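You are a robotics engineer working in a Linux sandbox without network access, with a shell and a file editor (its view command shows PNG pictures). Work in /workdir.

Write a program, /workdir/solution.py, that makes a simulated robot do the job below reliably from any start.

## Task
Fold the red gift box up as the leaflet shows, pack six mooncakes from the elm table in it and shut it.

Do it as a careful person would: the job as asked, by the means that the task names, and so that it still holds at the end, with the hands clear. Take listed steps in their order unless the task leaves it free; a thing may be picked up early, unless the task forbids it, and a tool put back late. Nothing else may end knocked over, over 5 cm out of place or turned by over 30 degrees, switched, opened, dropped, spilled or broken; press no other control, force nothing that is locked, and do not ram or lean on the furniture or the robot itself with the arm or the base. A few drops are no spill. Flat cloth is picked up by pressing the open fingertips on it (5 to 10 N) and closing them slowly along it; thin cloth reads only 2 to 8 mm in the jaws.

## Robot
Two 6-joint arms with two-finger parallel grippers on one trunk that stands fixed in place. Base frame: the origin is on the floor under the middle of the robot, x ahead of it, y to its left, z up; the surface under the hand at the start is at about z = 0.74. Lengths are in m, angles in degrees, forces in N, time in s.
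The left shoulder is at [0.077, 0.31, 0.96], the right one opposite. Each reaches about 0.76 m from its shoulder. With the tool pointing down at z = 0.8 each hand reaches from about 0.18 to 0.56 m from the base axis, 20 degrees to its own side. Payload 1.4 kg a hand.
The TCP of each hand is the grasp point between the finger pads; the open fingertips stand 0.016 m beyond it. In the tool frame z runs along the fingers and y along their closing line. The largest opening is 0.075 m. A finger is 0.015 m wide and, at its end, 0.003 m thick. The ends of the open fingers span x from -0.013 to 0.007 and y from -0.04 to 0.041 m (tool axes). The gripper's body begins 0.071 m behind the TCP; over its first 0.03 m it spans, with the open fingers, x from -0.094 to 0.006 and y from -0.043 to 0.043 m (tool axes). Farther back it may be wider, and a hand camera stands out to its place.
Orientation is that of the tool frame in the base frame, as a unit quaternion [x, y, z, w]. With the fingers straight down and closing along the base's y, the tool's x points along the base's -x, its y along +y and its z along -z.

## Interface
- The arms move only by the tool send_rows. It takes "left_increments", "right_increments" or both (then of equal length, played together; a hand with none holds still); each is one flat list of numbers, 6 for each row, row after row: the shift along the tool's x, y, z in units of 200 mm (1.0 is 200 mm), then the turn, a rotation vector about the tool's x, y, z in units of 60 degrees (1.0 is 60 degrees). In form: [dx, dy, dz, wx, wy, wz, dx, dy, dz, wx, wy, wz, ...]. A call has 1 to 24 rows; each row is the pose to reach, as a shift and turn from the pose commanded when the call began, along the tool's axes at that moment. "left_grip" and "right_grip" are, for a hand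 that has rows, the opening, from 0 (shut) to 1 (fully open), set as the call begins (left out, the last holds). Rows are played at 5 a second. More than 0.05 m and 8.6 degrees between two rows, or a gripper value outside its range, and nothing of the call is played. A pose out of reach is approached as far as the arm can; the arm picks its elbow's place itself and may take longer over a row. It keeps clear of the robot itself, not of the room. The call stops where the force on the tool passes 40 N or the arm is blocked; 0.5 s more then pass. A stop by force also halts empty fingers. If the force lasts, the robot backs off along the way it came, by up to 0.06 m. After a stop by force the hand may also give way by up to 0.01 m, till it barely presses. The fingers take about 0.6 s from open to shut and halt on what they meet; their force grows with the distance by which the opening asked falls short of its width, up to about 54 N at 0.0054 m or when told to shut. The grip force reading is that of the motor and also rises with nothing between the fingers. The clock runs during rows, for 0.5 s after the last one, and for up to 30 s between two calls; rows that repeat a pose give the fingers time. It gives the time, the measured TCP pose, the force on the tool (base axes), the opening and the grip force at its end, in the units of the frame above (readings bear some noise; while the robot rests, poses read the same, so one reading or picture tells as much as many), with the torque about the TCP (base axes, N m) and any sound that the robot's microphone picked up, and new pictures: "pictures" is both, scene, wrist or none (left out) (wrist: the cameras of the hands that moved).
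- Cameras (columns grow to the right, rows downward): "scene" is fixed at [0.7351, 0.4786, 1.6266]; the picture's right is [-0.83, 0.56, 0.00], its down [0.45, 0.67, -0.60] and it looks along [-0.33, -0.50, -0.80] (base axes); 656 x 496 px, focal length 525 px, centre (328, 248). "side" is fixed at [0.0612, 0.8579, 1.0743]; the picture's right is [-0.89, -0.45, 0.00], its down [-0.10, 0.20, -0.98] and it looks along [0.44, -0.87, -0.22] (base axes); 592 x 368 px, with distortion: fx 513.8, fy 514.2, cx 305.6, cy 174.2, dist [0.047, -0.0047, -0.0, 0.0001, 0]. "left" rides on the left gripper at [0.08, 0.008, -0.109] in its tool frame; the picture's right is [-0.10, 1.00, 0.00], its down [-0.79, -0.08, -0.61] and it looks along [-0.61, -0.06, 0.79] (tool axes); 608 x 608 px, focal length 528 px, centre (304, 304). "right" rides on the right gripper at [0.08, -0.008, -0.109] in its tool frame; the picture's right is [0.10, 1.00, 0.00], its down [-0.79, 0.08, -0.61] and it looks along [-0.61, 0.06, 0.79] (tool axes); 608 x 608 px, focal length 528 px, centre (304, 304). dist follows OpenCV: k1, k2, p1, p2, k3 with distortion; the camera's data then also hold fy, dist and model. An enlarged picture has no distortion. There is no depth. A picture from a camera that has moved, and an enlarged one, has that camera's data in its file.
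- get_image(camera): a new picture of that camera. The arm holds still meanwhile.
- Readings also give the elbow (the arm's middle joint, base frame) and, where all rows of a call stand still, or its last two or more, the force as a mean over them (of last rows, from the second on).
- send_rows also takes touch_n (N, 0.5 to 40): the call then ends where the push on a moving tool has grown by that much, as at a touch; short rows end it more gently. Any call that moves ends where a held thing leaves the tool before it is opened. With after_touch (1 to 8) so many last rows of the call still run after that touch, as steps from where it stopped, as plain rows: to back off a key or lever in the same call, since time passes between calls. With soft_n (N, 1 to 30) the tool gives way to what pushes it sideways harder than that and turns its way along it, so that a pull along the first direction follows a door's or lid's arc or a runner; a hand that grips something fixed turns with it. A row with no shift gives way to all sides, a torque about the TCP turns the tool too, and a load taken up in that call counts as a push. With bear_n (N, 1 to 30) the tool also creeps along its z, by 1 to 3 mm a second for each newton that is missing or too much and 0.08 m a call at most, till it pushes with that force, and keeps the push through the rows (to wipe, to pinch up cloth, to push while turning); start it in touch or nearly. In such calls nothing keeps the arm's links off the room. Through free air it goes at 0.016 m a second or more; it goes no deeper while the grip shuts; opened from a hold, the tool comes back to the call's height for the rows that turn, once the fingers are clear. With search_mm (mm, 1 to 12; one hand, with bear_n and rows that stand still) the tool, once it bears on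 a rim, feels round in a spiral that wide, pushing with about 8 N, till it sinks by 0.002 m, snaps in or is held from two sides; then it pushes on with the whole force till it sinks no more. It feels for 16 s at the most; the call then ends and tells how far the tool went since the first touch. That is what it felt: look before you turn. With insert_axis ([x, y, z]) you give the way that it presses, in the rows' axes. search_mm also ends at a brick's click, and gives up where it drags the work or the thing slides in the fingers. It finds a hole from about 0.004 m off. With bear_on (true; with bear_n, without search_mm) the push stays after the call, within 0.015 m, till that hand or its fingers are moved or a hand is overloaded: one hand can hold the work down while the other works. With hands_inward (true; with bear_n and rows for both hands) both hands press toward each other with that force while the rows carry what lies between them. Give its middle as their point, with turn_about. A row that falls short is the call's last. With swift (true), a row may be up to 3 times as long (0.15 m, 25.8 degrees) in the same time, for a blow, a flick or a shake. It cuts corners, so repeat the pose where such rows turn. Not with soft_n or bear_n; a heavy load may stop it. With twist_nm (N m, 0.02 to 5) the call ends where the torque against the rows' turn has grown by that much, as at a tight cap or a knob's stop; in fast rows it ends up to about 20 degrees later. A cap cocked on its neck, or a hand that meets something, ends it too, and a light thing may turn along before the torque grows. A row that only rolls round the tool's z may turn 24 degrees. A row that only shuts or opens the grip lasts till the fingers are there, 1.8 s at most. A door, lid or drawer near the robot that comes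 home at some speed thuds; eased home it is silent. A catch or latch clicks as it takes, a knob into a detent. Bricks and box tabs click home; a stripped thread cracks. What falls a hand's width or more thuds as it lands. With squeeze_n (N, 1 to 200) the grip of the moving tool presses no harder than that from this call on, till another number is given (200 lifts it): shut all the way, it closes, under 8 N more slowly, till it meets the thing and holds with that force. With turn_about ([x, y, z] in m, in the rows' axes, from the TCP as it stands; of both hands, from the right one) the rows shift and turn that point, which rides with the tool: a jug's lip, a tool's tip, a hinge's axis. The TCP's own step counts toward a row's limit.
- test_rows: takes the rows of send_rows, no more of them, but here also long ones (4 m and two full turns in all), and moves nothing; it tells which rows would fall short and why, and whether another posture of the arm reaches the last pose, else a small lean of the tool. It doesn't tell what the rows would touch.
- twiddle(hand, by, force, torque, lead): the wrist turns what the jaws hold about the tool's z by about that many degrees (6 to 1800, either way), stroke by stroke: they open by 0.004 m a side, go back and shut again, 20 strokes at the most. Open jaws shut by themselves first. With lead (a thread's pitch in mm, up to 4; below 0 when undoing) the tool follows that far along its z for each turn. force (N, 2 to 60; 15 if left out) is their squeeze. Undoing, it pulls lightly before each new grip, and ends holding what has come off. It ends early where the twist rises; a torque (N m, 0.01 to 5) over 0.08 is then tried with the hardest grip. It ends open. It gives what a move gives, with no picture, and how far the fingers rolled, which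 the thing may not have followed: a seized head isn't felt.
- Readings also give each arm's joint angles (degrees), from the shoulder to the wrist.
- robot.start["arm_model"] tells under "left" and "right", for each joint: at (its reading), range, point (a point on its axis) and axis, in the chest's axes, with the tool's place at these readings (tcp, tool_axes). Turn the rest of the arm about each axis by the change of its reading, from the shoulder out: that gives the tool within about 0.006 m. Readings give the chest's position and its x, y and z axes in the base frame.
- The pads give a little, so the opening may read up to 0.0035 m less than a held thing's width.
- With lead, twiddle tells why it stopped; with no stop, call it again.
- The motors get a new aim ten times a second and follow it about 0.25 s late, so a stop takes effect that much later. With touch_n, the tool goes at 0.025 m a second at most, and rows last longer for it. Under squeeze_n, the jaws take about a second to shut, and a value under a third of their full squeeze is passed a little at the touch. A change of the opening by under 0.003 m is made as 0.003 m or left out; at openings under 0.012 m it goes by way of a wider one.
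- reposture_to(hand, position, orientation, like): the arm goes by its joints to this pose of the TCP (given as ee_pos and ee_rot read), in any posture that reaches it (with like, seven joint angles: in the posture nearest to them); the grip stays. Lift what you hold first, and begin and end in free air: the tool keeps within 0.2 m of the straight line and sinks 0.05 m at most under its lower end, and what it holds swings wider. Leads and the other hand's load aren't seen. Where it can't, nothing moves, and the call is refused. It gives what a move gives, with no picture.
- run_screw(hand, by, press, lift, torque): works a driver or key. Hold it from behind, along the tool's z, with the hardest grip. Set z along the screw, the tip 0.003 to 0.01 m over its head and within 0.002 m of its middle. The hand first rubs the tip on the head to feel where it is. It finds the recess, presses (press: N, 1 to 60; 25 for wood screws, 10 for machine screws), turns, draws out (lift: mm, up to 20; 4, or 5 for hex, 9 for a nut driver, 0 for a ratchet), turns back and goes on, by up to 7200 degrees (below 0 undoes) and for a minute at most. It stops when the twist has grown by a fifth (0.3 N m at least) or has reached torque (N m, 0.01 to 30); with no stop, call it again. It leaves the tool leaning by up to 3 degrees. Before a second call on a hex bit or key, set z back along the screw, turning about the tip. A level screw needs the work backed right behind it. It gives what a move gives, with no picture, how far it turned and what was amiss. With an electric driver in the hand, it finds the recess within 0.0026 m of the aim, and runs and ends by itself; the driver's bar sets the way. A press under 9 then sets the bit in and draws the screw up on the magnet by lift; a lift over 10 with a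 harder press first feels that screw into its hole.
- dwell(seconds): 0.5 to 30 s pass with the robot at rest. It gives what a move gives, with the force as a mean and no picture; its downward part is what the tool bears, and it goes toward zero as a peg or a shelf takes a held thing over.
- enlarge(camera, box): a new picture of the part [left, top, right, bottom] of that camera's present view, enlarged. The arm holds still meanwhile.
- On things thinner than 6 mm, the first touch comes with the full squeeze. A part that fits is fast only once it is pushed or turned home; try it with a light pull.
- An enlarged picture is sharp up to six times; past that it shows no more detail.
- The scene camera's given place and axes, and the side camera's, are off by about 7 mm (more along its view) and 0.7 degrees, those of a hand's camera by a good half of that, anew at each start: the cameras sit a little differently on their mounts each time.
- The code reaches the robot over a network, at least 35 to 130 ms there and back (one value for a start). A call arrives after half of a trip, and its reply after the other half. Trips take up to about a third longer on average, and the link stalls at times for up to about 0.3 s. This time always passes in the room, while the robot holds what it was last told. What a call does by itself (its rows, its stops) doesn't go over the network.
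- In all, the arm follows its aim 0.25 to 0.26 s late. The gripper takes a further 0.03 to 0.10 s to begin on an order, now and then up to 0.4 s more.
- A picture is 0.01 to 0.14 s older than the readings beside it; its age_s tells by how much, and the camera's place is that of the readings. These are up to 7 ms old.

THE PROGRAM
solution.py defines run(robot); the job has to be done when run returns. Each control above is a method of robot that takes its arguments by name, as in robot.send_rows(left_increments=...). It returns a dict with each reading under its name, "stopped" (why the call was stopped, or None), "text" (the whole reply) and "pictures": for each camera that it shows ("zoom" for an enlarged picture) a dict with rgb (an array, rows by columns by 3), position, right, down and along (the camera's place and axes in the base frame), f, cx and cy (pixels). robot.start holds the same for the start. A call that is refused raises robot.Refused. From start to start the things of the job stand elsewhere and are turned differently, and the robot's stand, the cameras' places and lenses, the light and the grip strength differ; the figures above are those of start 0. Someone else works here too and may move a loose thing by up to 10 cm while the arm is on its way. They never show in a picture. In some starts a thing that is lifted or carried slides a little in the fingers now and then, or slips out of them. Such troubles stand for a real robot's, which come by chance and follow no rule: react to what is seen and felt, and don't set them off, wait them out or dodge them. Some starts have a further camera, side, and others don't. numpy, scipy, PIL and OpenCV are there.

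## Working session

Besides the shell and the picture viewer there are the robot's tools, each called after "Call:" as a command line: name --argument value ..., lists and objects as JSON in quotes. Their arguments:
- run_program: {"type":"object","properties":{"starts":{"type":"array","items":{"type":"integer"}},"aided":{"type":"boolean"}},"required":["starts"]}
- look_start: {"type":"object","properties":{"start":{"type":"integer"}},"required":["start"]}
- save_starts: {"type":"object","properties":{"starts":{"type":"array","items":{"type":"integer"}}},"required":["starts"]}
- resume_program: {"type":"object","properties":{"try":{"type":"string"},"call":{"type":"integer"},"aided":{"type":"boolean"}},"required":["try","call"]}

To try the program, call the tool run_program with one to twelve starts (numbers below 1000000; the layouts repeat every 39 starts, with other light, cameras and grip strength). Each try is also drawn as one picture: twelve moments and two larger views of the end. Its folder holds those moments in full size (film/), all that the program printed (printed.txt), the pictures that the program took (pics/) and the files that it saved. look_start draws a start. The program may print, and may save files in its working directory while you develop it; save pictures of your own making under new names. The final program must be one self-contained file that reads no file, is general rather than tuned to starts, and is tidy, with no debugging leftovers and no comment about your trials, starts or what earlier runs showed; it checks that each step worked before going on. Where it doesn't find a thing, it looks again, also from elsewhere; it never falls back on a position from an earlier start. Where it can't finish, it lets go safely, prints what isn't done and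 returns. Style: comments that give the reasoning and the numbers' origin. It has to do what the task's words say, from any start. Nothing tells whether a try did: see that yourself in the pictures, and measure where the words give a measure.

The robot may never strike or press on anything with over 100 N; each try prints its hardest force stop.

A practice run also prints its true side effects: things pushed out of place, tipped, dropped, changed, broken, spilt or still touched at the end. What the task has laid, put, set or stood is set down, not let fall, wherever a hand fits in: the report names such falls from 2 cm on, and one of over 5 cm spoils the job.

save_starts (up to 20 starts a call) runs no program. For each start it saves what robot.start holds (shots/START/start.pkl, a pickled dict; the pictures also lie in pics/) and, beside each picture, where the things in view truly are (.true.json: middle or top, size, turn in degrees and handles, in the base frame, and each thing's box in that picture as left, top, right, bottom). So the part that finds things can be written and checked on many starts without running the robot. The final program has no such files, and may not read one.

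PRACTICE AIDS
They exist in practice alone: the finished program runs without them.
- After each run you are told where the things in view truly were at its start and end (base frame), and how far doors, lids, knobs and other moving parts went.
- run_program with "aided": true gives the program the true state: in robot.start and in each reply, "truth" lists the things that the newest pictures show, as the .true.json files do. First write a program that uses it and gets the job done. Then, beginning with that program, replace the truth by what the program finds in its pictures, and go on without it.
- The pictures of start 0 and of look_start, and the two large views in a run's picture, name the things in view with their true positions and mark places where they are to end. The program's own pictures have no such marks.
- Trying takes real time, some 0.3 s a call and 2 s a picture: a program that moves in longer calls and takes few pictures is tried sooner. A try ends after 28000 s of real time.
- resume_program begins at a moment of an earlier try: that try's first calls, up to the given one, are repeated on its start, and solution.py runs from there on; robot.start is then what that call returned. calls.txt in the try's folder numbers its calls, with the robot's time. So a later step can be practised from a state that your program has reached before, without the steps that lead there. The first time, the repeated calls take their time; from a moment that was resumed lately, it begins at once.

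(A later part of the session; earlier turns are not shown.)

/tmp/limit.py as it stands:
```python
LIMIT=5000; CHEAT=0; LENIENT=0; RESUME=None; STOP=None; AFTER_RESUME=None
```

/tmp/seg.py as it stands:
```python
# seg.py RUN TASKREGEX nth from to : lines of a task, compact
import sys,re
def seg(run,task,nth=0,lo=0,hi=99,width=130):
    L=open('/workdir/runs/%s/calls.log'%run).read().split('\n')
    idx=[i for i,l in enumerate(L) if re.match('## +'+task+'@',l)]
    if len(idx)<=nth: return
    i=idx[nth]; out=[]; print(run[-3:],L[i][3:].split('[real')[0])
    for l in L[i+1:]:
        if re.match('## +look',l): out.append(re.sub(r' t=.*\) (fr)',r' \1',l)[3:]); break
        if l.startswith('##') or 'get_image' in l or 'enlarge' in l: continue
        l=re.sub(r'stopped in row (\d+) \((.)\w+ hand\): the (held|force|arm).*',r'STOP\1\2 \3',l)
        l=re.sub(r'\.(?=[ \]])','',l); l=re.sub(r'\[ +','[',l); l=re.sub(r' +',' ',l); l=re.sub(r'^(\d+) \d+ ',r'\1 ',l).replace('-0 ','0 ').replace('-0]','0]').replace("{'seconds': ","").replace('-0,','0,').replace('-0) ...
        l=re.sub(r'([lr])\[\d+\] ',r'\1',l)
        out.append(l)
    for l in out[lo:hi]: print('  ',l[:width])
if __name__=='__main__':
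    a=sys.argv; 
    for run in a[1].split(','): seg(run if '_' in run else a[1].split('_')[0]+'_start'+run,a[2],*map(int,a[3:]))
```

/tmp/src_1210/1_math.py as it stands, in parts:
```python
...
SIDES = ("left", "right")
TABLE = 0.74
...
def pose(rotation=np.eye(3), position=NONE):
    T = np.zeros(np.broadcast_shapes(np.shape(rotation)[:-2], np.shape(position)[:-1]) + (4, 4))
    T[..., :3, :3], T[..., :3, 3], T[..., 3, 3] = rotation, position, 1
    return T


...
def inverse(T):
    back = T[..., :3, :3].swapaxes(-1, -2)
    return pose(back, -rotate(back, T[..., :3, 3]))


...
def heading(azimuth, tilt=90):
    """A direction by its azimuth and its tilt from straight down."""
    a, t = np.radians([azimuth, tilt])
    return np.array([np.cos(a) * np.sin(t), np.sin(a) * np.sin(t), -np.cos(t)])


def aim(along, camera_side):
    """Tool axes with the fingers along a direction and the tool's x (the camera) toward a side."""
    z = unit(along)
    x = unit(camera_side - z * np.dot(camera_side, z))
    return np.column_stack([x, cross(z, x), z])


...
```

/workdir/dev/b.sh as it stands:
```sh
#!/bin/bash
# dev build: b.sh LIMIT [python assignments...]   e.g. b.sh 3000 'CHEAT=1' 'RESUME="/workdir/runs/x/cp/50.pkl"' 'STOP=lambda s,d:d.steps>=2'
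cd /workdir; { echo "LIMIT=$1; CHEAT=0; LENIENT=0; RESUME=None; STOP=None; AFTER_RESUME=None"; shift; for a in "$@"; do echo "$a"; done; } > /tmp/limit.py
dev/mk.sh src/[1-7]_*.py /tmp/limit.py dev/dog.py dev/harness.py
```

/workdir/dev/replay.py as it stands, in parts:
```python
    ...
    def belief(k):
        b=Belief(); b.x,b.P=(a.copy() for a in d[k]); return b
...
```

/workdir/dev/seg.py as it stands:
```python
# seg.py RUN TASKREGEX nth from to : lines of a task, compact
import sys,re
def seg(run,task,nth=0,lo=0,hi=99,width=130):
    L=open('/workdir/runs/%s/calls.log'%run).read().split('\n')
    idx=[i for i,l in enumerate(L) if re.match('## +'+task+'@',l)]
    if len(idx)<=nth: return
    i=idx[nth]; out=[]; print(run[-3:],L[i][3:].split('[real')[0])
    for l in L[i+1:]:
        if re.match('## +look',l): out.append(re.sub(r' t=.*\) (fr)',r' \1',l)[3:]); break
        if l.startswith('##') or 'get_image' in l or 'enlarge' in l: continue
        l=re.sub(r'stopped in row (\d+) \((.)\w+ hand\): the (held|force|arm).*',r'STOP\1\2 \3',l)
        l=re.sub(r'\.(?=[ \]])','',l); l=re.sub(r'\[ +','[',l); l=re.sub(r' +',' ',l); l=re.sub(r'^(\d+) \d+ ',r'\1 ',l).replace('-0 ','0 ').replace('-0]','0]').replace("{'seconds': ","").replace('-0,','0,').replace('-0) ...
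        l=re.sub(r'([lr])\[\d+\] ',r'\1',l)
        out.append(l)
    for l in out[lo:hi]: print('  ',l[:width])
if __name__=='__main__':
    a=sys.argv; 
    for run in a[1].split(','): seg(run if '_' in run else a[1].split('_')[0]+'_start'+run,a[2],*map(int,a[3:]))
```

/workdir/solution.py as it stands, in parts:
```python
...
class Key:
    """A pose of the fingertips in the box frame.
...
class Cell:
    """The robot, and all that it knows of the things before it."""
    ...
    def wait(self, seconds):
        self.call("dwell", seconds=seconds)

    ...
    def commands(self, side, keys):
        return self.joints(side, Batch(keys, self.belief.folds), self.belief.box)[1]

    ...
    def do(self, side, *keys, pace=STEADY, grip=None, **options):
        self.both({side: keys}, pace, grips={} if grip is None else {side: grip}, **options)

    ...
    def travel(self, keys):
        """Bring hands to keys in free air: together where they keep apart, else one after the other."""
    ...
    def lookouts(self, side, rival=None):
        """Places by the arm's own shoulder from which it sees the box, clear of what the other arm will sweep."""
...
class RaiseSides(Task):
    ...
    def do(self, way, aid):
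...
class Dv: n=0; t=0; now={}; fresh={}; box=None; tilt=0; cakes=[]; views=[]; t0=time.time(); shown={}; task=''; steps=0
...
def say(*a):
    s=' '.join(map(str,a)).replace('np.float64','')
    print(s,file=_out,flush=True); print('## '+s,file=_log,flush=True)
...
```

```bash
cd /workdir; tail -25 runs/107_start129/out.txt | cut -c1-260; python3 dev/seg.py 107_start129 c6 0 0 16 220
```

```text
  look@400 t=788 v3 1.3s B(0.451,0.120,171) fr89 ri82 in96 ba26 li7 fl72 sN89 sF89 feN90 feF90 beN88 beF87 wN88 wF90 | err(10,10,-0.8)   cakes 7+0
c1@400 1.02 left (18, 195) (18, 150) [580. 334.]->[503.  77.] [real 1012 cpu 54]
  look@413 t=813 v3 0.7s B(0.451,0.120,171) fr89 ri82 in96 ba24 li7 fl72 sN89 sF89 feN90 feF90 beN88 beF87 wN88 wF90 | err(10,10,-0.8)   cakes 6+1
c2@413 0.78 left (30, 195) (30, 240) [664. 332.]->[511. 134.] [real 1038 cpu 57]
  look@426 t=838 v3 0.8s B(0.451,0.120,171) fr89 ri82 in96 ba24 li7 fl72 sN89 sF89 feN90 feF90 beN88 beF87 wN88 wF90 | err(10,10,-0.7)   cakes 5+2
c3@426 1.05 left (18, 255) (18, 195) [478. 336.]->[445.  86.] [real 1065 cpu 60]
  look@439 t=863 v3 0.7s B(0.451,0.120,171) fr89 ri82 in96 ba24 li7 fl72 sN89 sF89 feN90 feF90 beN88 beF87 wN88 wF90 | err(10,10,-0.7)   cakes 4+3
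c4@439 0.73 right (30, 150) (30, 225) [ 539. -263.]->[454. 143.] [real 1090 cpu 62]
  look@453 t=892 v3 0.8s B(0.450,0.120,171) fr89 ri82 in96 ba24 li7 fl72 sN89 sF89 feN90 feF90 beN88 beF87 wN88 wF90 | err(10,10,-0.7)   cakes 3+4
c5@453 0.76 right (18, 120) (18, 225) [ 426. -290.]->[388.  95.] [real 1120 cpu 65]
  look@467 t=923 v3 0.8s B(0.450,0.120,171) fr89 ri82 in96 ba24 li7 fl72 sN89 sF89 feN90 feF90 beN88 beF87 wN88 wF90 | err(11,10,-0.8)   cakes 2+5
c6@467 0.02 right (46, 195) (46, 180) [ 735. -210.]->[396. 151.] [real 1154 cpu 70]
   call 471 stopped in row 4 (right hand): the held thing left the tool; the commanded pose is now the measured one  
  TROUBLE@472 the right jaws don't hold what they should in ['do:2508', 'pinch:1242', 'check_grip:1247']
  look@478 t=946 v3 0.7s B(0.450,0.120,171) fr89 ri82 in96 ba24 li7 fl72 sN89 sF89 feN90 feF90 beN88 beF87 wN88 wF90 | err(11,10,-0.8)   cakes 2+5
c6@478 -0.03 right (50, 195) (50, 180) [ 747. -196.]->[396. 152.] [real 1176 cpu 74]
  TROUBLE@482 the right jaws don't hold what they should in ['do:2508', 'pinch:1242', 'check_grip:1247']
  look@488 t=970 v3 0.8s B(0.450,0.120,171) fr89 ri82 in96 ba24 li7 fl72 sN89 sF89 feN90 feF90 beN88 beF87 wN88 wF90 | err(11,10,-0.8)   cakes 2+5
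  look@491 t=970 v3 0.7s B(0.450,0.120,171) fr89 ri82 in96 ba24 li7 fl72 sN89 sF89 feN90 feF90 beN88 beF87 wN88 wF90 | err(11,9,-0.8)   cakes 2+5
  look@494 t=970 v3 0.7s B(0.450,0.120,171) fr89 ri82 in96 ba24 li7 fl72 sN89 sF89 feN90 feF90 beN88 beF87 wN88 wF90 | err(11,9,-0.8)   cakes 2+5
  look@497 t=970 v3 0.7s B(0.450,0.120,171) fr89 ri82 in96 ba24 li7 fl72 sN89 sF89 feN90 feF90 beN88 beF87 wN88 wF90 | err(11,9,-0.8)   cakes 2+5
  look@500 t=970 v3 0.7s B(0.450,0.120,171) fr89 ri82 in96 ba24 li7 fl72 sN89 sF89 feN90 feF90 beN88 beF87 wN88 wF90 | err(10,9,-0.8)   cakes 2+5
  look@503 t=970 v3 0.7s B(0.450,0.121,171) fr89 ri82 in96 ba24 li7 fl72 sN89 sF89 feN90 feF90 beN88 beF87 wN88 wF90 | err(10,9,-0.8)   cakes 2+5
END
[sim 970 calls 503 real 1237 cpu 93 rss 433]
129 c6@467 0.02 right (46, 195) (46, 180) [ 735. -210.]->[396. 151.] 
   468 r[-294 287 83] w67.9 F[1 0 0] B(-10,-10,1) 
   470 r[-348 279 47] w67.9 F[10 3 12] B(-10,-10,1) 
   471 r[-324 287 -17] w31.6 F[1 -1 1] B(-10,-10,1) STOP4r held
   472 r[-345 281 25] w0.0 F[8 3 5] B(-10,-10,1) 
   473 r[-338 282 10] w24.0 F[-2 0 0] B(-10,-10,1) 
   474 r[-297 294 56] w24.0 F[-7 -1 -1] B(-10,-10,1) 
   475 r[80 316 240] w75.0 F[0 1 1] B(-10,-10,1) 
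     look@478 fr89 ri82 in96 ba24 li7 fl72 sN89 sF89 feN90 feF90 beN88 beF87 wN88 wF90 | err(11,10,-0.8)   cakes 2+5
```

```bash
cd /workdir; cat dev/harness.py | head -120; grep -n -E "^(46[89]|47[0-4]|479|48[0-3]) " runs/107_start129/calls.log | cut -c1-600
```

```text
# ---- dev harness (appended after src). Needs LIMIT, CHEAT, RESUME, STOP from /tmp/limit.py
import pickle, time, os, traceback, sys
np.set_printoptions(precision=1,suppress=True,linewidth=220)
TRUE={'front wall':'front','wall top':'rim','inner wall':'inner','back wall':'back','lid':'lid','lid flap':'flap'}
for _w,_s in (('right',NEAR),('left',FAR)):
    for _a,_b in (('side','side'),('front ear','front ear'),('back ear','back ear'),('lid wing','wing')): TRUE[_w+' '+_a]=(_b,_s)
def sn(n): return n.replace('cake ','c') if isinstance(n,str) else ''.join(w[0] for w in n[0].split())+'NF'[n[1]<0]
AB={n:(n[:2] if isinstance(n,str) else sn(n)) for n in CREASES}
class Dv: n=0; t=0; now={}; fresh={}; box=None; tilt=0; cakes=[]; views=[]; t0=time.time(); shown={}; task=''; steps=0
_out=open('out.txt','w'); _log=open('calls.log','w')
def say(*a):
    s=' '.join(map(str,a)).replace('np.float64','')
    print(s,file=_out,flush=True); print('## '+s,file=_log,flush=True)
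_print=print
def take_truth(r):
    Dv.fresh={}
    for t in r.get('truth') or []:
        if t['name']=='red gift box': Dv.box=on_table(*t['centre'][:2],t['yaw']); Dv.tilt=t.get('tilt',0)
        if 'now' in t and t['name'][13:] in TRUE: Dv.fresh[TRUE[t['name'][13:]]]=t['now']
    Dv.now.update(Dv.fresh)
    if r.get('truth'): Dv.cakes=[t['centre'] for t in r['truth'] if t['name']=='mooncake']
def fs(f): return ' '.join('%s%.0f'%(AB[n],f[n]) for n in CREASES if abs(f.get(n,0))>1.5)
_call=Cell.call
def call(c,name,**a):
    Dv.n+=1
    try: r=_call(c,name,**a)
    except Trouble as e: say('   REFUSED',Dv.n,e); raise
    Dv.t=r.get('time',Dv.t); take_truth(r); Dv.last=r
    if name=='send_rows':
        L=[]
        for s in SIDES:
            if s+'_increments' in a:
                T=c.tip(s); L.append('%s[%d] %s w%.1f F%s'%(s[0],len(a[s+'_increments'])//6,(T[:3,3]*1000).round(),c.hands[s].width*1000,(np.array(r[s+'_ft_force'])@c.belief.box[:3,:3]).round()))
        ch={n:v for n,v in Dv.fresh.items() if abs(v-Dv.shown.get(n,0))>1.5}; Dv.shown.update(ch)
        bx=''
        if Dv.box is not None:
            D=inverse(c.belief.box)@Dv.box; bx='B(%.0f,%.0f,%.0f%s)'%(D[0,3]*1000,D[1,3]*1000,yaw_of(D),' t%d'%Dv.tilt if Dv.tilt else '')
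        print(Dv.n,'%.0f'%Dv.t,*L,bx,' '.join('%s%.0f'%(AB[n],v) for n,v in ch.items()),r['stopped'] or '',r.get('heard') or '',file=_log,flush=True)
        short=[v for k,v in r.items() if 'out of reach' in k]
        if r['stopped'] or short or r.get('heard'): say('   call',Dv.n,(r['stopped'] or '')[:110],str(short)[:170] if short else '',r.get('heard') or '')
    else: print(Dv.n,'%.0f'%Dv.t,name,a if name!='enlarge' else '',fs(Dv.fresh) if name=='dwell' else '',file=_log,flush=True)
    return r
Cell.call=call
_vinit=View.__init__
def vinit(v,picture,hands,name):
    _vinit(v,picture,hands,name); v.raw=dict(call=Dv.n,name=name,picture={k:x for k,x in picture.items() if k!='rgb'},hands={s:dict(read=h.read,q=h.q,width=h.width) for s,h in hands.items()},truth=dict(box=Dv.box,fresh=dict(Dv.fresh),now=dict(Dv.now),cakes=Dv.cakes))
    Dv.views.append(v)
View.__init__=vinit
def record(kind,c,before):
    os.makedirs('rec',exist_ok=True)
    pickle.dump(dict(kind=kind,task=Dv.task,before=before,after=(c.belief.x,c.belief.P),room=dict(vars(c.room)),start=Dv.start,views=[dict(v.raw,png=cv2.imencode('.png',v.rgb,[cv2.IMWRITE_PNG_COMPRESSION,1])[1]) for v in Dv.views]),open('rec/%04d_%s.pkl'%(Dv.n,kind),'wb')); Dv.views=[]
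def compare(c,fresh):
    if Dv.box is None: return '',False
    D=inverse(Dv.box)@c.belief.box; f=c.belief.folds
    bad={n:f[n]-v for n,v in fresh.items() if abs(f[n]-v)>4}
    return 'err(%.0f,%.0f,%.1f) '%(D[0,3]*1000,D[1,3]*1000,yaw_of(D))+' '.join('%s%+.0f'%(AB[n],v) for n,v in bad.items()), length(D[:2,3])>.02 or abs(yaw_of(D))>5 or any(abs(v)>12 for v in bad.values())
def checkpoint(c):
    os.makedirs('cp',exist_ok=True)
    pickle.dump(dict(n=Dv.n,x=c.belief.x,P=c.belief.P,belief=dict(vars(c.belief)),room=dict(vars(c.room)),hands={s:{k:v for k,v in vars(h).items() if k!='chain'} for s,h in c.hands.items()},
        rest={k:v for k,v in vars(c).items() if k not in ('robot','hands','belief','room','scene')},start=Dv.start,scene=Dv.scene,now=Dv.now),open('cp/%d.pkl'%Dv.n,'wb'))
_adj=Belief.adjust
def adj(b,*a):
    Dv.adj=r=_adj(b,*a); return r
Belief.adjust=adj; Dv.adj=None
def watched(name):
    f=getattr(Cell,name)
    def g(c,*a,**k):
        before=c.belief.x.copy(),c.belief.P.copy(); Dv.views=[]; t=time.process_time(); err=None
        try: res=f(c,*a,**k)
        except Trouble as e: err=e
        fresh={}
        for v in Dv.views: fresh.update(v.raw['truth']['fresh'])
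        nv=len(Dv.views); record(name,c,before); text,bad=compare(c,fresh)
        if name!='glance' and Dv.box is not None:
            stale={n:v for n,v in Dv.now.items() if n not in fresh and abs(c.belief.folds[n]-v)>12}
            if stale: text+=' STALE? '+' '.join('%s=%.0f'%(AB[n],c.belief.folds[n]) for n in stale); bad=True; fresh.update(stale)
        if name=='glance':
            print('## glance',a,text,err or '',Dv.adj,file=_log,flush=True)
            if err and str(Dv.task).startswith('cake') and LENIENT: say('   glance failed (ignored)',Dv.adj); err=res=None
        else:
            say('  %s@%d t=%.0f v%d %.1fs'%(name,Dv.n,Dv.t,nv,time.process_time()-t),'B(%.3f,%.3f,%.0f)'%(*c.belief.box[:2,3],yaw_of(c.belief.box)%360),fs(Dv.now if Dv.box is not None else c.belief.folds),'|',text,'VISION FAIL' if bad or err else '', 'cakes %d+%d'%(len(c.room.loose),len(c.room.packed)))
            if CHEAT and (bad or err) and Dv.box is not None:
                c.belief.box=Dv.box; c.belief.expect(fresh); err=None; res=None
            if not err: checkpoint(c)
        if err: raise err
        return res
    setattr(Cell,name,g)
for _n in ('look','glance','calibrate'): watched(_n)
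def _subs(c):
    for s in c.__subclasses__(): yield s; yield from _subs(s)
def _wrapdo(C):
    f=C.__dict__['do']
    def do(s,way,aid):
        Dv.task=s.name; w=way
        if STOP and STOP(s,Dv): say('STOP before',s.name); raise SystemExit
        Dv.steps+=1
        say('%s@%d'%(sn(s.name),Dv.n),'%.2f'%getattr(s,'planned',9),w.side,w.how,aid.how if aid else '',('-> (%.2f,%.2f,%.0f)'%(*s.goal[:2,3],yaw_of(s.goal)%360)) if hasattr(s,'goal') else '%s->%s'%((way.task.cake[:2]*1000).round(),(apply(s.cell.belief.box,aid.task.top)[:2]*1000).round()) if isinstance(s,MoveCake) else '','[real %.0f cpu %.0f]'%(time.time()-Dv.t0,time.process_time()))
        try: return f(s,way,aid)
        except Trouble as e: say('  TROUBLE@%d'%Dv.n,str(e)[:160],'in',[fr.name+':%d'%fr.lineno for fr in traceback.extract_tb(e.__traceback__)][1:4]); raise
    C.do=do
def _wrapplan(C):
    f=C.__dict__['plan']
    def plan(s,box,*a,**k):
        r=f(s,box,*a,**k)
        if np.allclose(box,s.cell.belief.box): s.planned=r[0]
        return r
    C.plan=plan
for _C in [Task]+list(_subs(Task)):
    if 'do' in _C.__dict__: _wrapdo(_C)
    if 'plan' in _C.__dict__: _wrapplan(_C)
_init=Cell.__init__
def cinit(c,robot):
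    if not RESUME:
        Dv.start={k:v for k,v in robot.start.items() if k not in ('pictures','truth','text')}; Dv.scene=robot.start['pictures']['scene']; take_truth(robot.start)
        return _init(c,robot)
    def far(f):
        hs=pickle.load(open(f,'rb'))['hands']; return sum(length(hs[s]['read'][:3,3]-robot.start[s+'_ee_pos']) for s in SIDES)
    cp=pickle.load(open(min(__import__('glob').glob('/workdir/runs/%s*/cp/*.pkl'%RESUME[0] if RESUME[1] is None else '/workdir/runs/%s*/cp/%s.pkl'%RESUME),key=far),'rb')); Dv.n,Dv.start,Dv.scene,Dv.now=cp['n'],cp['start'],cp['scene'],cp['now']; start=cp['start']; c.robot=robot
    chest=pose(np.transpose(start["chest axes"]),start["chest position"])
    c.hands={s:Hand(s,Chain(start["arm_model"][s],chest),start) for s in SIDES}
570:468 931 r[11] [-294.  287.   83.] w67.9 F[ 1.  0. -0.] B(-10,-10,1)   
571:469 931 get_image {'camera': 'right'} 
572:470 934 r[10] [-348.  279.   47.] w67.9 F[10.  3. 12.] B(-10,-10,1)   
573:471 938 r[9] [-324.  287.  -17.] w31.6 F[ 1. -1.  1.] B(-10,-10,1)  stopped in row 4 (right hand): the held thing left the tool; the commanded pose is now the measured one 
575:472 940 r[6] [-345.  281.   25.] w0.0 F[8. 3. 5.] B(-10,-10,1)   
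577:473 941 r[3] [-338.  282.   10.] w24.0 F[-2. -0. -0.] B(-10,-10,1)   
578:474 943 r[4] [-297.  294.   56.] w24.0 F[-7. -1. -1.] B(-10,-10,1)   
585:479 953 r[12] [-300.  272.   83.] w67.9 F[-0.  1.  0.] B(-10,-10,1)   
586:480 953 get_image {'camera': 'right'} 
587:481 956 r[11] [-362.  261.   59.] w67.9 F[7. 2. 9.] B(-10,-10,1)   
588:482 964 r[9] [-352.  266.   16.] w31.9 F[7. 2. 3.] B(-10,-10,1)   
590:483 965 r[3] [-336.  271.  -21.] w40.0 F[ 0.  1. -3.] B(-10,-10,1)   
```

```bash
cd /workdir; ls runs/107_start129 | head -20; grep -n -E "^ *(46[89]|47[0-4]|48[0-3])\b" runs/107_start129/calls.txt | cut -c1-300; sed -n 120,160p dev/harness.py; cat dev/cp.py; grep -n "class Chain" -A75 src/1_math.py
```

```text
calls.log
calls.txt
cp
film
film.png
out.txt
pics
printed.txt
rec
solution.py
468:468 930.7 s send_rows
469:469 930.9 s get_image
470:470 933.8 s send_rows
471:471 937.9 s send_rows
472:472 939.9 s send_rows
473:473 941.1 s send_rows
474:474 942.6 s send_rows
480:480 952.9 s get_image
481:481 956.0 s send_rows
482:482 963.9 s send_rows
483:483 965.1 s send_rows
    c.hands={s:Hand(s,Chain(start["arm_model"][s],chest),start) for s in SIDES}
    for s in SIDES: vars(c.hands[s]).update(cp['hands'][s])
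    c.belief,c.room=Belief(),Room(); c.belief.x,c.belief.P=cp['x'],cp['P']; vars(c.belief).update(cp.get('belief',{})); vars(c.room).update(cp['room']); vars(c).update(cp['rest']); c.scene=View(cp['scene'],c.hands,'scene')
    Cell.calibrate=lambda c:None
    if AFTER_RESUME: AFTER_RESUME(c)
Cell.__init__=cinit
_run=run
def run(robot):
    try: _run(robot); say('END')
    except SystemExit: pass
    except Exception: say(traceback.format_exc()); raise
    finally: say('[sim %.0f calls %d real %.0f cpu %.0f rss %d]'%(Dv.t,Dv.n,time.time()-Dv.t0,time.process_time(),__import__('resource').getrusage(0).ru_maxrss//1024))
exec(open('/workdir/dev/base.py').read())
def load(run,n):
    cp=pickle.load(open(glob.glob('/workdir/runs/%s*/cp/%s.pkl'%(run,n))[0],'rb')); start=cp['start']; c=Cell.__new__(Cell)
    chest=pose(np.transpose(start["chest axes"]),start["chest position"])
    c.hands={s:Hand(s,Chain(start["arm_model"][s],chest),start) for s in SIDES}
    for s in SIDES: vars(c.hands[s]).update(cp['hands'][s])
    c.belief,c.room=Belief(),Room(); vars(c.belief).update(cp['belief']); vars(c.room).update(cp['room']); vars(c).update(cp['rest']); c.scene=View(cp['scene'],c.hands,'scene')
    return c
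141:class Chain:
142-    """The six joints of an arm, from robot.start["arm_model"], whose third entry never moves."""
143-
144-    USED = [0, 1, 3, 4, 5, 6]
145-
146-    def __init__(self, model, chest):
147-        self.at, self.range, point, axis = (np.array(model[key])[self.USED]
148-                                            for key in ("at", "range", "point", "axis"))
149-        self.point, self.axis = p, a = apply(chest, point), unit(rotate(chest, axis))
150-        self.hinges = [hinge(*line) for line in zip(p, a)]
151-        self.tool = chest @ pose(Rotation.from_matrix(np.transpose(model["tool_axes"])).as_matrix(), model["tcp"])
152-        # The last two axes meet in the wrist point, which makes the inverse a closed form.
153-        self.wrist = p[5] + a[5] * np.dot(p[4] - p[5], a[5])
154-        self.wrist_in_tool = apply(inverse(self.tool), self.wrist)
155-
156-    def forward(self, q):
157-        """The tool's pose, and a point on each joint's axis with its direction."""
158-        steps = [spin(A, q[..., j] - self.at[j]) for j, A in enumerate(self.hinges)]
159-        frames = np.stack(list(itertools.accumulate(steps, np.matmul)), -3)
160-        return frames[..., 5, :, :] @ self.tool, apply(frames, self.point), rotate(frames, self.axis)
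161-
162-    def joints(self, T):
163-        """Joint angles (elbow up) for a tool pose; NaN beyond the arm's length."""
164-        p, a, n = self.point, self.axis, self.axis[1]
165-        pan = angle_about(self.wrist - p[0], apply(T, self.wrist_in_tool) - p[0], a[0])
166-        T = spin(self.hinges[0], -pan) @ T
167-        pitch = angle_about(self.wrist - p[3], T[..., :3, 2], n)
168-        reach = apply(T, self.wrist_in_tool) - turn(n, pitch) @ (self.wrist - p[3]) - p[1]
169-        upper, fore = p[2] - p[1], p[3] - p[2]
170-        lu, lf, d = (length(cross(v, n)) for v in (upper, fore, reach))
171-        bend = (d * d - lu * lu - lf * lf) / (2 * lu * lf)
172-        elbow = np.degrees(np.arccos(np.where(abs(bend) <= 1, bend, np.nan))) - angle_about(upper, fore, n)
173-        shoulder = angle_about(upper + turn(n, elbow) @ fore, reach, n)
174-        R = turn(n, -pitch) @ T[..., :3, :3]
175-        lean = angle_about(self.tool[:3, 2], R[..., 2], a[4])
176-        roll = angle_about(self.tool[:3, 0], rotate(turn(a[4], -lean), R[..., 0]), a[5])
177-        q = np.stack([pan, shoulder, elbow * np.sign(a[2] @ n),
178-                      (pitch - shoulder - elbow) * np.sign(a[3] @ n), lean, roll], -1)
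179-        middle = self.range.mean(1)
180-        return (self.at + q - middle + 180) % 360 - 180 + middle
181-
182-    def weight_torques(self, q):
183-        """What each joint carries (N m), for link masses that are usual in so light an arm."""
184-        T, p, a = self.forward(q)
185-        centres = np.concatenate([(p[..., 1:4, :] + p[..., 2:5, :]) / 2,
186-                                  spread(T, np.array([self.wrist_in_tool, [-0.044, 0, -0.09]]))], -2)
187-        weights = -9.81 * np.outer([1.5, 1.0, 0.5, 0.4, 0.75], Z)
188-        moments = (cross(centres[..., None, :, :] - p[..., None, :], weights) * a[..., None, :]).sum(-1)
189-        return np.triu(moments, -1).sum(-1)
```

```bash
cd /workdir; for s in 125 128; do grep -E "^(c[1-6]|MoveCake)@" runs/107_start$s/out.txt | head -8 | cut -c1-120; done; python3 dev/seg.py 107_start125,128 MoveCake 0 0 16 200
```

```text
c1@411 1.02 left (18, 195) (18, 150) [557. 323.]->[506.  15.] [real 1043 cpu 58]
c2@424 0.75 left (8, 195) (8, 60) [445. 302.]->[514.  72.] [real 1069 cpu 61]
c3@438 0.83 left (46, 180) (46, 165) [714. 338.]->[449.  24.] [real 1097 cpu 63]
c4@452 0.77 right (30, 210) (30, 225) [ 551. -254.]->[457.  81.] [real 1126 cpu 66]
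c5@465 0.66 right (18, 165) (18, 210) [ 465. -252.]->[392.  33.] [real 1152 cpu 69]
c1@351 1.02 left (18, 180) (18, 150) [520. 262.]->[473.  46.] [real 890 cpu 41]
c2@364 0.80 left (8, 180) (8, 60) [432. 261.]->[483. 102.] [real 920 cpu 45]
c3@377 0.63 right (18, 180) (18, 210) [ 533. -362.]->[416.  56.] [real 951 cpu 48]
c4@391 0.70 right (18, 195) (18, 225) [ 567. -256.]->[426. 112.] [real 985 cpu 52]
c5@405 0.67 right (18, 90) (18, 210) [ 394. -353.]->[359.  65.] [real 1019 cpu 56]
MoveCake@419 1.03 left (46, 180) (46, 120) [698. 167.]->[596. 178.] [real 1061 cpu 64]
c6@431 0.71 left (18, 180) (18, 135) [596. 178.]->[369. 122.] [real 1087 cpu 67]
128 MoveCake@419 1.03 left (46, 180) (46, 120) [698. 167.]->[596. 178.] 
   420 l[-218 -124 80] w67.9 F[1 0 0] B(-10,-1,1) 
   422 l[-265 -123 13] w67.9 F[2 0 0] B(-10,-1,1) 
   423 l[-265 -124 10] w46.4 F[-1 1 1] B(-10,-1,1) 
   424 l[-162 -113 20] w44.7 F[-3 0 -1] B(-10,-1,1) 
   425 l[-159 -114 10] w44.7 F[0 1 2] B(-10,-1,1) 
   426 l[-159 -113 10] w53.9 F[0 0 1] B(-10,-1,1) 
   427 l[-157 -114 59] w53.9 F[-1 -1 -1] B(-10,-1,1) 
   428 l[129 -143 241] w74.8 F[0 0 0] B(-10,-1,1) 
     look@431 fr89 ri82 in97 ba12 li9 fl71 sN89 sF89 feN90 feF90 beN86 beF86 wN88 wF89 | err(10,0,-1.0)   cakes 2+5
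```

```bash
cd /workdir; cat > /tmp/exp.py <<'E'
def run(robot):
    c=Cell(robot)
    for side in ('right','left'):
        h=c.hands[side]
        c.travel({s:c.lookouts(s)[0] for s in SIDES})
        def at(x,z,tilt=46):
            T=pose(aim(heading(0,tilt),-heading(0)),[x,h.sign*0.3,TABLE+z])
            return Key(inverse(c.belief.box)@T,0.068)
        for x in (0.66,0.70,0.72,0.735,0.745):
            k=at(x-0.04,0.12); k2=at(x,0.06)
            q=c.commands(side,[k2])[0]
            if not np.isfinite(q).all(): continue
            try:
                c.travel({side:k})
                c.do(side,k2,pace=(0.014,6,8),hold=1)
            except Trouble as e: say('T',e)
            L=[]
            for n in range(10):
                L.append('%5.1f/%5.1f/%.0f'%(h.q[1]-q[1],h.q[2]-q[2],Dv.last[side+'_ft_force'][2])); c.wait(0.5)
            say(side,x,'q',q.round(),' '.join(L))
E
dev/b.sh 900 "$(cat /tmp/exp.py)"; python3 -c "import ast;ast.parse(open('/workdir/solution.py').read())"; grep -n "def heading" -A6 src/1_math.py;  grep -n "def aim" -A6 src/1_math.py
```

```text
120:def heading(azimuth, tilt=90):
121-    """A direction by its azimuth and its tilt from straight down."""
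122-    a, t = np.radians([azimuth, tilt])
123-    return np.array([np.cos(a) * np.sin(t), np.sin(a) * np.sin(t), -np.cos(t)])
124-
125-
126-def aim(along, camera_side):
126:def aim(along, camera_side):
127-    """Tool axes with the fingers along a direction and the tool's x (the camera) toward a side."""
128-    z = unit(along)
129-    x = unit(camera_side - z * np.dot(camera_side, z))
130-    return np.column_stack([x, cross(z, x), z])
131-
132-
```

Call:
run_program --starts '[129,125,64]' --aided true

```text
start 129: the program ran to its end; ended at 156 s after 122 calls; force stops 0; side effects: none; picture: runs/108_start129/film.png
truly, at the start (base frame, m): red gift box middle [0.515, 0.106, 0.741], turned 152.0 degrees; mooncake middle [0.483, 0.341, 0.753], turned -86.0 degrees; red gift box inside top [0.514, 0.104, 0.743], turned 152.0 degrees; mooncake middle [0.75, -0.204, 0.753], turned 56.0 degrees; mooncake middle [0.445, -0.264, 0.753], turned -95.0 degrees; mooncake middle [0.589, 0.342, 0.753], turned -48.0 degrees; mooncake middle [0.553, -0.258, 0.753], turned 5.0 degrees; mooncake middle [0.675, 0.338, 0.753], turned -13.0 degrees; red gift box right lid wing middle [0.331, -0.008, 0.741], turned to 0.0 degrees (shut 90.0, open 0.0); red gift box lid flap middle [0.387, -0.131, 0.741], turned to 0.0 degrees (shut 90.0, open 0.0); wide green plug middle [0.472, 0.609, 0.744], turned -107.0 degrees; red gift box lid middle [0.427, -0.057, 0.741], turned to -0.0 degrees (shut 90.0, open 0.0); green lead middle [0.493, 0.495, 0.742]; red gift box right back ear middle [0.367, 0.078, 0.741], turned to 0.0 degrees (shut 90.0, open 0.0); small green plug middle [0.514, 0.607, 0.744], turned 88.0 degrees; red gift box back wall middle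 [0.47, 0.022, 0.741], turned to -0.0 degrees (shut 90.0, open 0.0)
truly, at the end (base frame, m): red gift box middle [0.515, 0.106, 0.741], turned 152.0 degrees; mooncake middle [0.483, 0.341, 0.753], turned -86.0 degrees; red gift box inside top [0.514, 0.104, 0.743], turned 152.0 degrees; mooncake middle [0.75, -0.204, 0.753], turned 56.0 degrees; mooncake middle [0.445, -0.264, 0.753], turned -95.0 degrees; mooncake middle [0.589, 0.342, 0.753], turned -48.0 degrees; mooncake middle [0.553, -0.258, 0.753], turned 5.0 degrees; mooncake middle [0.675, 0.338, 0.753], turned -13.0 degrees; red gift box inner wall middle [0.582, 0.231, 0.741], turned to 0.0 degrees (shut 90.0, open 0.0); red gift box left front ear middle [0.663, 0.135, 0.741], turned to -0.0 degrees (shut 90.0, open 0.0); red gift box wall top middle [0.571, 0.21, 0.741], turned to -0.0 degrees (shut 90.0, open 0.0); red gift box front wall middle [0.56, 0.189, 0.741], turned to -0.0 degrees (shut 90.0, open 0.0); leaflet middle [0.887, 0.085, 0.873], turned -99.0 degrees; red gift box lid flap middle [0.387, -0.131, 0.741], turned to 0.0 degrees (shut 90.0, open 0.0); yellow lead middle [0.573, 0.495, 0.742]; red gift box left side middle [0.618, 0.05, 0.741], turned to 0.0 degrees (shut 90.0, open 0.0)
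truly, parts that move: red gift box right lid wing turns from 90 (shut) to 0 (open) degrees: 0 at the start, 0 to 0 on the way, 0 at the end; red gift box lid flap turns from 90 (shut) to 0 (open) degrees: 0 at the start, 0 to 0 on the way, 0 at the end; red gift box lid turns from 90 (shut) to 0 (open) degrees: -0 at the start, -0 to -0 on the way, -0 at the end; red gift box right back ear turns from 90 (shut) to 0 (open) degrees: 0 at the start, 0 to 0 on the way, 0 at the end; red gift box back wall turns from 90 (shut) to 0 (open) degrees: -0 at the start, -0 to -0 on the way, -0 at the end; red gift box left lid wing turns from 90 (shut) to 0 (open) degrees: 0 at the start, 0 to 0 on the way, 0 at the end; red gift box right front ear turns from 90 (shut) to 0 (open) degrees: 0 at the start, 0 to 0 on the way, 0 at the end; red gift box right side turns from 90 (shut) to 0 (open) degrees: 0 at the start, 0 to 0 on the way, 0 at the end

start 125: the program ran to its end; ended at 160 s after 122 calls; force stops 0; side effects: cake box leaflet is still touched; picture: runs/108_start125/film.png
truly, at the start (base frame, m): red gift box middle [0.482, 0.062, 0.741], turned 169.0 degrees; mooncake middle [0.742, -0.255, 0.753], turned -6.0 degrees; red gift box inside top [0.482, 0.06, 0.743], turned 169.0 degrees; mooncake middle [0.55, -0.263, 0.753], turned -21.0 degrees; mooncake middle [0.468, -0.255, 0.753], turned -67.0 degrees; mooncake middle [0.717, 0.33, 0.753], turned -18.0 degrees; mooncake middle [0.561, 0.317, 0.753], turned -76.0 degrees; mooncake middle [0.447, 0.293, 0.753], turned -110.0 degrees; red gift box right lid wing middle [0.342, -0.102, 0.741], turned to 0.0 degrees (shut 90.0, open 0.0); red gift box right back ear middle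 [0.35, -0.009, 0.741], turned to 0.0 degrees (shut 90.0, open 0.0); wide green plug middle [0.422, 0.609, 0.744], turned -107.0 degrees; green lead middle [0.443, 0.495, 0.742]; red gift box lid middle [0.448, -0.119, 0.741], turned to 0.0 degrees (shut 90.0, open 0.0); red gift box back wall middle [0.464, -0.031, 0.741], turned to -0.0 degrees (shut 90.0, open 0.0); small green plug middle [0.464, 0.607, 0.744], turned 88.0 degrees; red gift box right side middle [0.367, 0.083, 0.741], turned to 0.0 degrees (shut 90.0, open 0.0)
truly, at the end (base frame, m): red gift box middle [0.482, 0.062, 0.741], turned 169.0 degrees; mooncake middle [0.742, -0.255, 0.753], turned -6.0 degrees; red gift box inside top [0.482, 0.06, 0.743], turned 169.0 degrees; mooncake middle [0.55, -0.263, 0.753], turned -21.0 degrees; mooncake middle [0.468, -0.255, 0.753], turned -67.0 degrees; mooncake middle [0.717, 0.33, 0.753], turned -18.0 degrees; mooncake middle [0.561, 0.317, 0.753], turned -76.0 degrees; mooncake middle [0.447, 0.293, 0.753], turned -110.0 degrees; red gift box left front ear middle [0.615, 0.135, 0.741], turned to 0.0 degrees (shut 90.0, open 0.0); leaflet middle [0.797, 0.061, 0.873], turned -92.0 degrees; red gift box inner wall middle [0.508, 0.201, 0.741], turned to 0.0 degrees (shut 90.0, open 0.0); red gift box right lid wing middle [0.342, -0.102, 0.741], turned to 0.0 degrees (shut 90.0, open 0.0); red gift box wall top middle [0.504, 0.178, 0.741], turned to -0.0 degrees (shut 90.0, open 0.0); red gift box lid flap middle [0.432, -0.203, 0.741], turned to 0.0 degrees (shut 90.0, open 0.0); red gift box front wall middle [0.5, 0.155, 0.741], turned to -0.0 degrees (shut 90.0, open 0.0); red gift box lid middle [0.448, -0.119, 0.741], turned to 0.0 degrees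 (shut 90.0, open 0.0)
truly, parts that move: red gift box right lid wing turns from 90 (shut) to 0 (open) degrees: 0 at the start, 0 to 0 on the way, 0 at the end; red gift box right back ear turns from 90 (shut) to 0 (open) degrees: 0 at the start, 0 to 0 on the way, 0 at the end; red gift box lid turns from 90 (shut) to 0 (open) degrees: 0 at the start, 0 to 0 on the way, 0 at the end; red gift box back wall turns from 90 (shut) to 0 (open) degrees: -0 at the start, -0 to -0 on the way, -0 at the end; red gift box right side turns from 90 (shut) to 0 (open) degrees: 0 at the start, 0 to 0 on the way, 0 at the end; red gift box lid flap turns from 90 (shut) to 0 (open) degrees: 0 at the start, 0 to 0 on the way, 0 at the end; red gift box right front ear turns from 90 (shut) to 0 (open) degrees: 0 at the start, 0 to 0 on the way, 0 at the end; red gift box inner wall turns from 90 (shut) to 0 (open) degrees: 0 at the start, 0 to 0 on the way, 0 at the end

start 64: the program ran to its end; ended at 145 s after 122 calls; force stops 0; side effects: none; picture: runs/108_start64/film.png
truly, at the start (base frame, m): red gift box middle [0.469, 0.035, 0.741], turned 146.0 degrees; mooncake middle [0.422, 0.247, 0.753], turned -95.0 degrees; red gift box inside top [0.468, 0.033, 0.743], turned 146.0 degrees; mooncake middle [0.489, -0.279, 0.753], turned 10.0 degrees; mooncake middle [0.574, 0.227, 0.753], turned -7.0 degrees; mooncake middle [0.417, -0.337, 0.753], turned -79.0 degrees; mooncake middle [0.595, -0.231, 0.753], turned -7.0 degrees; mooncake middle [0.496, 0.308, 0.753], turned -29.0 degrees; red gift box lid flap middle [0.319, -0.189, 0.741], turned to 0.0 degrees (shut 90.0, open 0.0); wide green plug middle [0.372, 0.559, 0.744], turned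 -107.0 degrees; red gift box lid middle [0.366, -0.118, 0.741], turned to 0.0 degrees (shut 90.0, open 0.0); small green plug middle [0.414, 0.557, 0.744], turned 88.0 degrees; red gift box left lid wing middle [0.454, -0.181, 0.741], turned to 0.0 degrees (shut 90.0, open 0.0); green lead middle [0.393, 0.445, 0.742]; wide yellow plug middle [0.452, 0.559, 0.744], turned -21.0 degrees; red gift box right lid wing middle [0.276, -0.061, 0.741], turned to 0.0 degrees (shut 90.0, open 0.0)
truly, at the end (base frame, m): red gift box middle [0.469, 0.035, 0.741], turned 146.0 degrees; mooncake middle [0.422, 0.247, 0.753], turned -95.0 degrees; red gift box inside top [0.468, 0.033, 0.743], turned 146.0 degrees; mooncake middle [0.489, -0.279, 0.753], turned 10.0 degrees; mooncake middle [0.574, 0.227, 0.753], turned -7.0 degrees; mooncake middle [0.417, -0.337, 0.753], turned -79.0 degrees; mooncake middle [0.595, -0.231, 0.753], turned -7.0 degrees; mooncake middle [0.496, 0.308, 0.753], turned -29.0 degrees; red gift box inner wall middle [0.548, 0.153, 0.741], turned to 0.0 degrees (shut 90.0, open 0.0); red gift box lid flap middle [0.319, -0.189, 0.741], turned to 0.0 degrees (shut 90.0, open 0.0); red gift box wall top middle [0.535, 0.133, 0.741], turned to -0.0 degrees (shut 90.0, open 0.0); leaflet middle [0.824, 0.053, 0.873], turned -101.0 degrees; red gift box lid middle [0.366, -0.118, 0.741], turned to 0.0 degrees (shut 90.0, open 0.0); red gift box left front ear middle [0.62, 0.049, 0.741], turned to 0.0 degrees (shut 90.0, open 0.0); red gift box front wall middle [0.522, 0.113, 0.741], turned to -0.0 degrees (shut 90.0, open 0.0); red gift box right lid wing middle [0.276, -0.061, 0.741], turned to 0.0 degrees (shut 90.0, open 0.0)
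truly, parts that move: red gift box lid flap turns from 90 (shut) to 0 (open) degrees: 0 at the start, 0 to 0 on the way, 0 at the end; red gift box lid turns from 90 (shut) to 0 (open) degrees: 0 at the start, 0 to 0 on the way, 0 at the end; red gift box left lid wing turns from 90 (shut) to 0 (open) degrees: 0 at the start, 0 to 0 on the way, 0 at the end; red gift box right lid wing turns from 90 (shut) to 0 (open) degrees: 0 at the start, 0 to 0 on the way, 0 at the end; red gift box back wall turns from 90 (shut) to 0 (open) degrees: -0 at the start, -0 to -0 on the way, -0 at the end; red gift box right front ear turns from 90 (shut) to 0 (open) degrees: 0 at the start, 0 to 0 on the way, 0 at the end; red gift box right side turns from 90 (shut) to 0 (open) degrees: 0 at the start, 0 to 0 on the way, 0 at the end; red gift box right back ear turns from 90 (shut) to 0 (open) degrees: 0 at the start, 0 to 0 on the way, 0 at the end
```

```bash
cd /workdir; for s in 129 125 64; do echo == $s; cat runs/108_start$s/out.txt | cut -c1-230; done
```

```text
== 129
right 0.66 q [-0. 50. 81.  2. 90. -0.]  -0.3/  0.3/0  -0.3/  0.3/0  -0.3/  0.3/0  -0.3/  0.3/-0  -0.3/  0.3/1  -0.3/  0.3/0  -0.2/  0.2/0  -0.2/  0.2/-0  -0.2/  0.2/0  -0.2/  0.2/1
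right 0.7 q [-0. 59. 63. 11. 90. -0.]  -0.6/ -0.3/1  -0.6/ -0.3/1  -0.6/ -0.3/-0  -0.6/ -0.3/0  -0.6/ -0.3/0  -0.6/ -0.3/-0  -0.5/ -0.3/1  -0.5/ -0.3/-0  -0.5/ -0.3/0  -0.5/ -0.3/-0
right 0.72 q [-0. 65. 51. 17. 90. -0.]  -1.3/  1.7/0  -1.4/  1.7/-0  -1.4/  1.7/0  -1.4/  1.7/-0  -1.4/  1.7/-0  -1.3/  1.6/-1  -1.3/  1.6/0  -1.3/  1.6/0  -1.3/  1.6/0  -1.3/  1.6/-0
right 0.735 q [-0. 71. 39. 23. 90. -0.]  -2.0/  3.5/1  -2.0/  3.5/1  -2.0/  3.5/-0  -2.0/  3.5/1  -2.0/  3.5/0  -2.0/  3.5/-0  -1.9/  3.4/-0  -1.9/  3.4/1  -1.9/  3.4/-0  -1.9/  3.4/1
right 0.745 q [-0. 78. 25. 30. 90. -0.]  -1.8/  4.7/-0  -1.9/  4.2/-1  -1.8/  4.0/-0  -1.8/  4.0/-0  -1.7/  3.8/-0  -1.7/  3.8/-0  -1.6/  3.6/0  -1.8/  4.0/-0  -1.7/  3.9/0  -1.7/  3.7/-0
left 0.66 q [ 0. 50. 81.  2. 90. -0.]   0.2/  0.0/0   0.2/  0.0/1   0.2/  0.0/1   0.2/ -0.0/0   0.2/ -0.0/-0   0.2/ -0.0/0   0.2/ -0.0/-0   0.2/ -0.1/0   0.2/ -0.1/0   0.2/ -0.1/0
left 0.7 q [ 0. 59. 63. 11. 90. -0.]  -0.1/ -1.1/-0  -0.2/ -0.9/-0  -0.2/ -0.9/-0  -0.2/ -1.0/0  -0.2/ -1.0/-0  -0.2/ -1.0/0  -0.2/ -1.0/0  -0.2/ -1.0/0  -0.2/ -1.1/-0  -0.2/ -1.1/-1
left 0.72 q [ 0. 65. 51. 17. 90. -0.]  -1.1/  1.6/1  -1.2/  1.6/0  -1.1/  1.5/-0  -1.1/  1.5/1  -1.3/  1.9/-0  -1.3/  1.9/-0  -1.3/  1.9/1  -1.3/  1.9/0  -1.2/  1.9/-1  -1.2/  1.9/0
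left 0.735 q [ 0. 71. 39. 23. 90. -0.]  -1.3/  2.2/1  -1.6/  2.7/-1  -1.6/  2.7/1  -1.6/  2.7/-0  -1.6/  2.7/0  -1.6/  2.7/-0  -1.6/  2.6/-1  -1.6/  2.6/-1  -1.6/  2.6/0  -1.6/  2.6/0
left 0.745 q [ 0. 78. 25. 30. 90. -0.]  -0.2/  0.5/-1  -0.5/  0.8/0  -0.4/  0.6/-0  -0.4/  0.5/-0  -0.3/  0.3/0  -0.3/  0.3/0  -0.1/ -0.2/-0  -0.7/  1.0/-0  -0.5/  0.8/0  -0.5/  0.8/-1
END
[sim 156 calls 122 real 91 cpu 1 rss 170]
== 125
right 0.66 q [-0. 50. 81.  2. 90. -0.]  -0.1/ -0.4/0  -0.1/ -0.4/0  -0.1/ -0.4/0  -0.1/ -0.4/1  -0.1/ -0.3/0  -0.1/ -0.3/0  -0.1/ -0.3/-0  -0.1/ -0.3/0  -0.1/ -0.3/0  -0.1/ -0.3/1
right 0.7 q [-0. 59. 63. 11. 90. -0.]  -0.6/ -0.1/1  -0.6/ -0.1/0  -0.6/ -0.1/0  -0.6/ -0.1/0  -0.6/ -0.1/1  -0.6/ -0.1/1  -0.6/ -0.1/0  -0.6/ -0.1/1  -0.6/ -0.1/-0  -0.6/ -0.1/-0
right 0.72 q [-0. 65. 51. 17. 90. -0.]  -1.2/  2.1/-1  -1.2/  2.0/0  -1.2/  2.0/-0  -1.2/  2.0/1  -1.2/  1.9/1  -1.2/  1.9/0  -1.2/  1.9/0  -1.2/  1.9/0  -1.2/  1.9/-1  -1.2/  1.9/-0
right 0.735 q [-0. 71. 39. 23. 90. -0.]  -1.1/  1.3/-1  -1.1/  1.2/-0  -1.1/  1.2/-0  -1.0/  1.1/-0  -1.0/  1.1/0  -1.0/  1.1/0  -1.0/  1.1/0  -1.0/  1.1/0  -1.0/  1.0/0  -1.2/  1.6/0
right 0.745 q [-0. 78. 25. 30. 90. -0.]   0.8/ -1.2/-0   0.5/ -0.0/-0   0.5/ -0.0/-1   0.5/ -0.0/-1   0.4/  0.2/-0   0.4/  0.2/-0   0.4/  0.2/-0   0.4/  0.2/-1   0.4/  0.2/-1   0.3/  0.4/-1
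left 0.66 q [-0. 50. 81.  2. 90. -0.]   0.2/ -0.3/0   0.2/ -0.3/0   0.2/ -0.3/1   0.2/ -0.4/1   0.2/ -0.4/0   0.2/ -0.4/-0   0.2/ -0.4/-0   0.2/ -0.4/1   0.2/ -0.4/1   0.2/ -0.4/-0
left 0.7 q [-0. 59. 63. 11. 90. -0.]  -1.0/  0.6/0  -1.0/  0.6/1  -1.0/  0.6/-0  -0.9/  0.5/0  -0.9/  0.5/0  -0.9/  0.5/-0  -0.9/  0.5/0  -0.9/  0.5/1  -0.9/  0.5/0  -0.9/  0.5/0
left 0.72 q [-0. 65. 51. 17. 90. -0.]  -0.3/ -0.2/-1  -0.3/ -0.2/-0  -0.3/ -0.3/0  -0.3/ -0.3/0  -0.3/ -0.3/-0  -0.3/ -0.3/0  -0.3/ -0.3/-0  -0.3/ -0.3/0  -0.3/ -0.3/1  -0.3/ -0.4/0
left 0.735 q [-0. 71. 39. 23. 90. -0.]  -1.9/  1.3/2  -2.1/  1.6/1  -2.1/  1.6/1  -2.1/  1.6/2  -2.1/  1.6/2  -2.0/  1.5/2  -2.0/  1.5/1  -2.0/  1.5/2  -2.0/  1.5/2  -2.0/  1.5/2
left 0.745 q [-0. 78. 25. 30. 90. -0.]  -2.2/  1.5/2  -2.2/  1.5/2  -2.2/  1.5/2  -2.2/  1.5/2  -2.3/  1.7/2  -2.3/  1.7/2  -2.3/  1.7/2  -2.3/  1.7/3  -2.3/  1.7/2  -2.3/  1.7/2
END
[sim 160 calls 122 real 103 cpu 4 rss 206]
== 64
right 0.66 q [-0. 50. 81.  2. 90. -0.]   0.1/ -0.2/1   0.1/ -0.2/0   0.1/ -0.2/0   0.1/ -0.2/0   0.1/ -0.2/-0   0.1/ -0.2/0   0.1/ -0.2/1   0.2/ -0.3/1   0.2/ -0.3/1   0.2/ -0.3/0
right 0.7 q [-0. 59. 63. 11. 90. -0.]  -0.8/  0.3/1  -0.8/  0.2/1  -0.8/  0.2/0  -0.8/  0.2/0  -0.8/  0.2/-0  -0.8/  0.2/0  -0.8/  0.1/-0  -0.8/  0.1/-0  -0.8/  0.1/0  -0.8/  0.1/0
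right 0.72 q [-0. 65. 51. 17. 90. -0.]  -0.3/ -0.3/-1  -0.3/ -0.3/-0  -0.3/ -0.3/0  -0.3/ -0.3/-0  -0.3/ -0.3/1  -0.3/ -0.3/-0  -0.3/ -0.3/0  -0.3/ -0.3/0  -0.3/ -0.3/-1  -0.3/ -0.3/0
right 0.735 q [-0. 71. 39. 23. 90. -0.]  -0.8/  1.1/0  -0.8/  1.1/1  -0.8/  1.0/0  -0.8/  1.0/-0  -0.8/  1.0/0  -0.8/  1.0/0  -0.8/  1.0/1  -0.8/  1.0/0  -0.8/  1.0/1  -0.8/  1.0/1
right 0.745 q [-0. 78. 25. 30. 90. -0.]  -0.9/  3.4/1  -0.6/  2.4/0  -0.5/  2.2/-1  -0.5/  2.1/-0  -0.5/  1.9/-1  -0.4/  1.7/-1  -0.2/  1.2/-1  -0.4/  1.8/-0  -0.4/  1.8/0  -0.3/  1.6/1
left 0.66 q [-0. 50. 81.  2. 90. -0.]  -0.4/  1.0/0  -0.4/  1.0/0  -0.4/  0.9/1  -0.4/  0.9/-0  -0.4/  0.9/1  -0.4/  0.9/0  -0.4/  0.9/0  -0.4/  0.9/0  -0.4/  0.9/0  -0.3/  0.8/-1
left 0.7 q [-0. 59. 63. 11. 90. -0.]  -0.7/ -0.1/-0  -0.6/ -0.3/-0  -0.6/ -0.3/0  -0.6/ -0.3/0  -0.6/ -0.3/1  -0.6/ -0.3/-0  -0.6/ -0.3/0  -0.6/ -0.3/0  -0.6/ -0.3/-0  -0.6/ -0.3/0
left 0.72 q [-0. 65. 51. 17. 90. -0.]  -0.7/  1.0/1  -0.7/  1.0/0  -0.7/  1.0/0  -0.7/  1.0/1  -0.7/  1.0/-0  -0.7/  1.0/1  -0.7/  1.0/-0  -0.7/  1.0/-0  -0.7/  1.0/-1  -0.7/  1.0/1
left 0.735 q [-0. 71. 39. 23. 90. -0.]  -0.5/  1.3/0  -0.1/  0.4/0  -0.1/  0.4/-0  -0.3/  0.8/1  -0.3/  0.7/0  -0.3/  0.6/-0  -0.2/  0.5/-0  -0.2/  0.5/0  -0.2/  0.5/-1  -0.2/  0.4/-0
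left 0.745 q [-0. 78. 25. 30. 90. -0.]  -2.2/  5.6/-0  -2.0/  5.3/-1  -1.7/  3.8/0  -1.7/  3.8/-1  -1.7/  3.8/0  -1.7/  3.8/1  -1.7/  3.8/-0  -1.7/  3.8/0  -1.7/  3.8/0  -1.6/  3.7/0
END
[sim 145 calls 122 real 86 cpu 1 rss 169]
```

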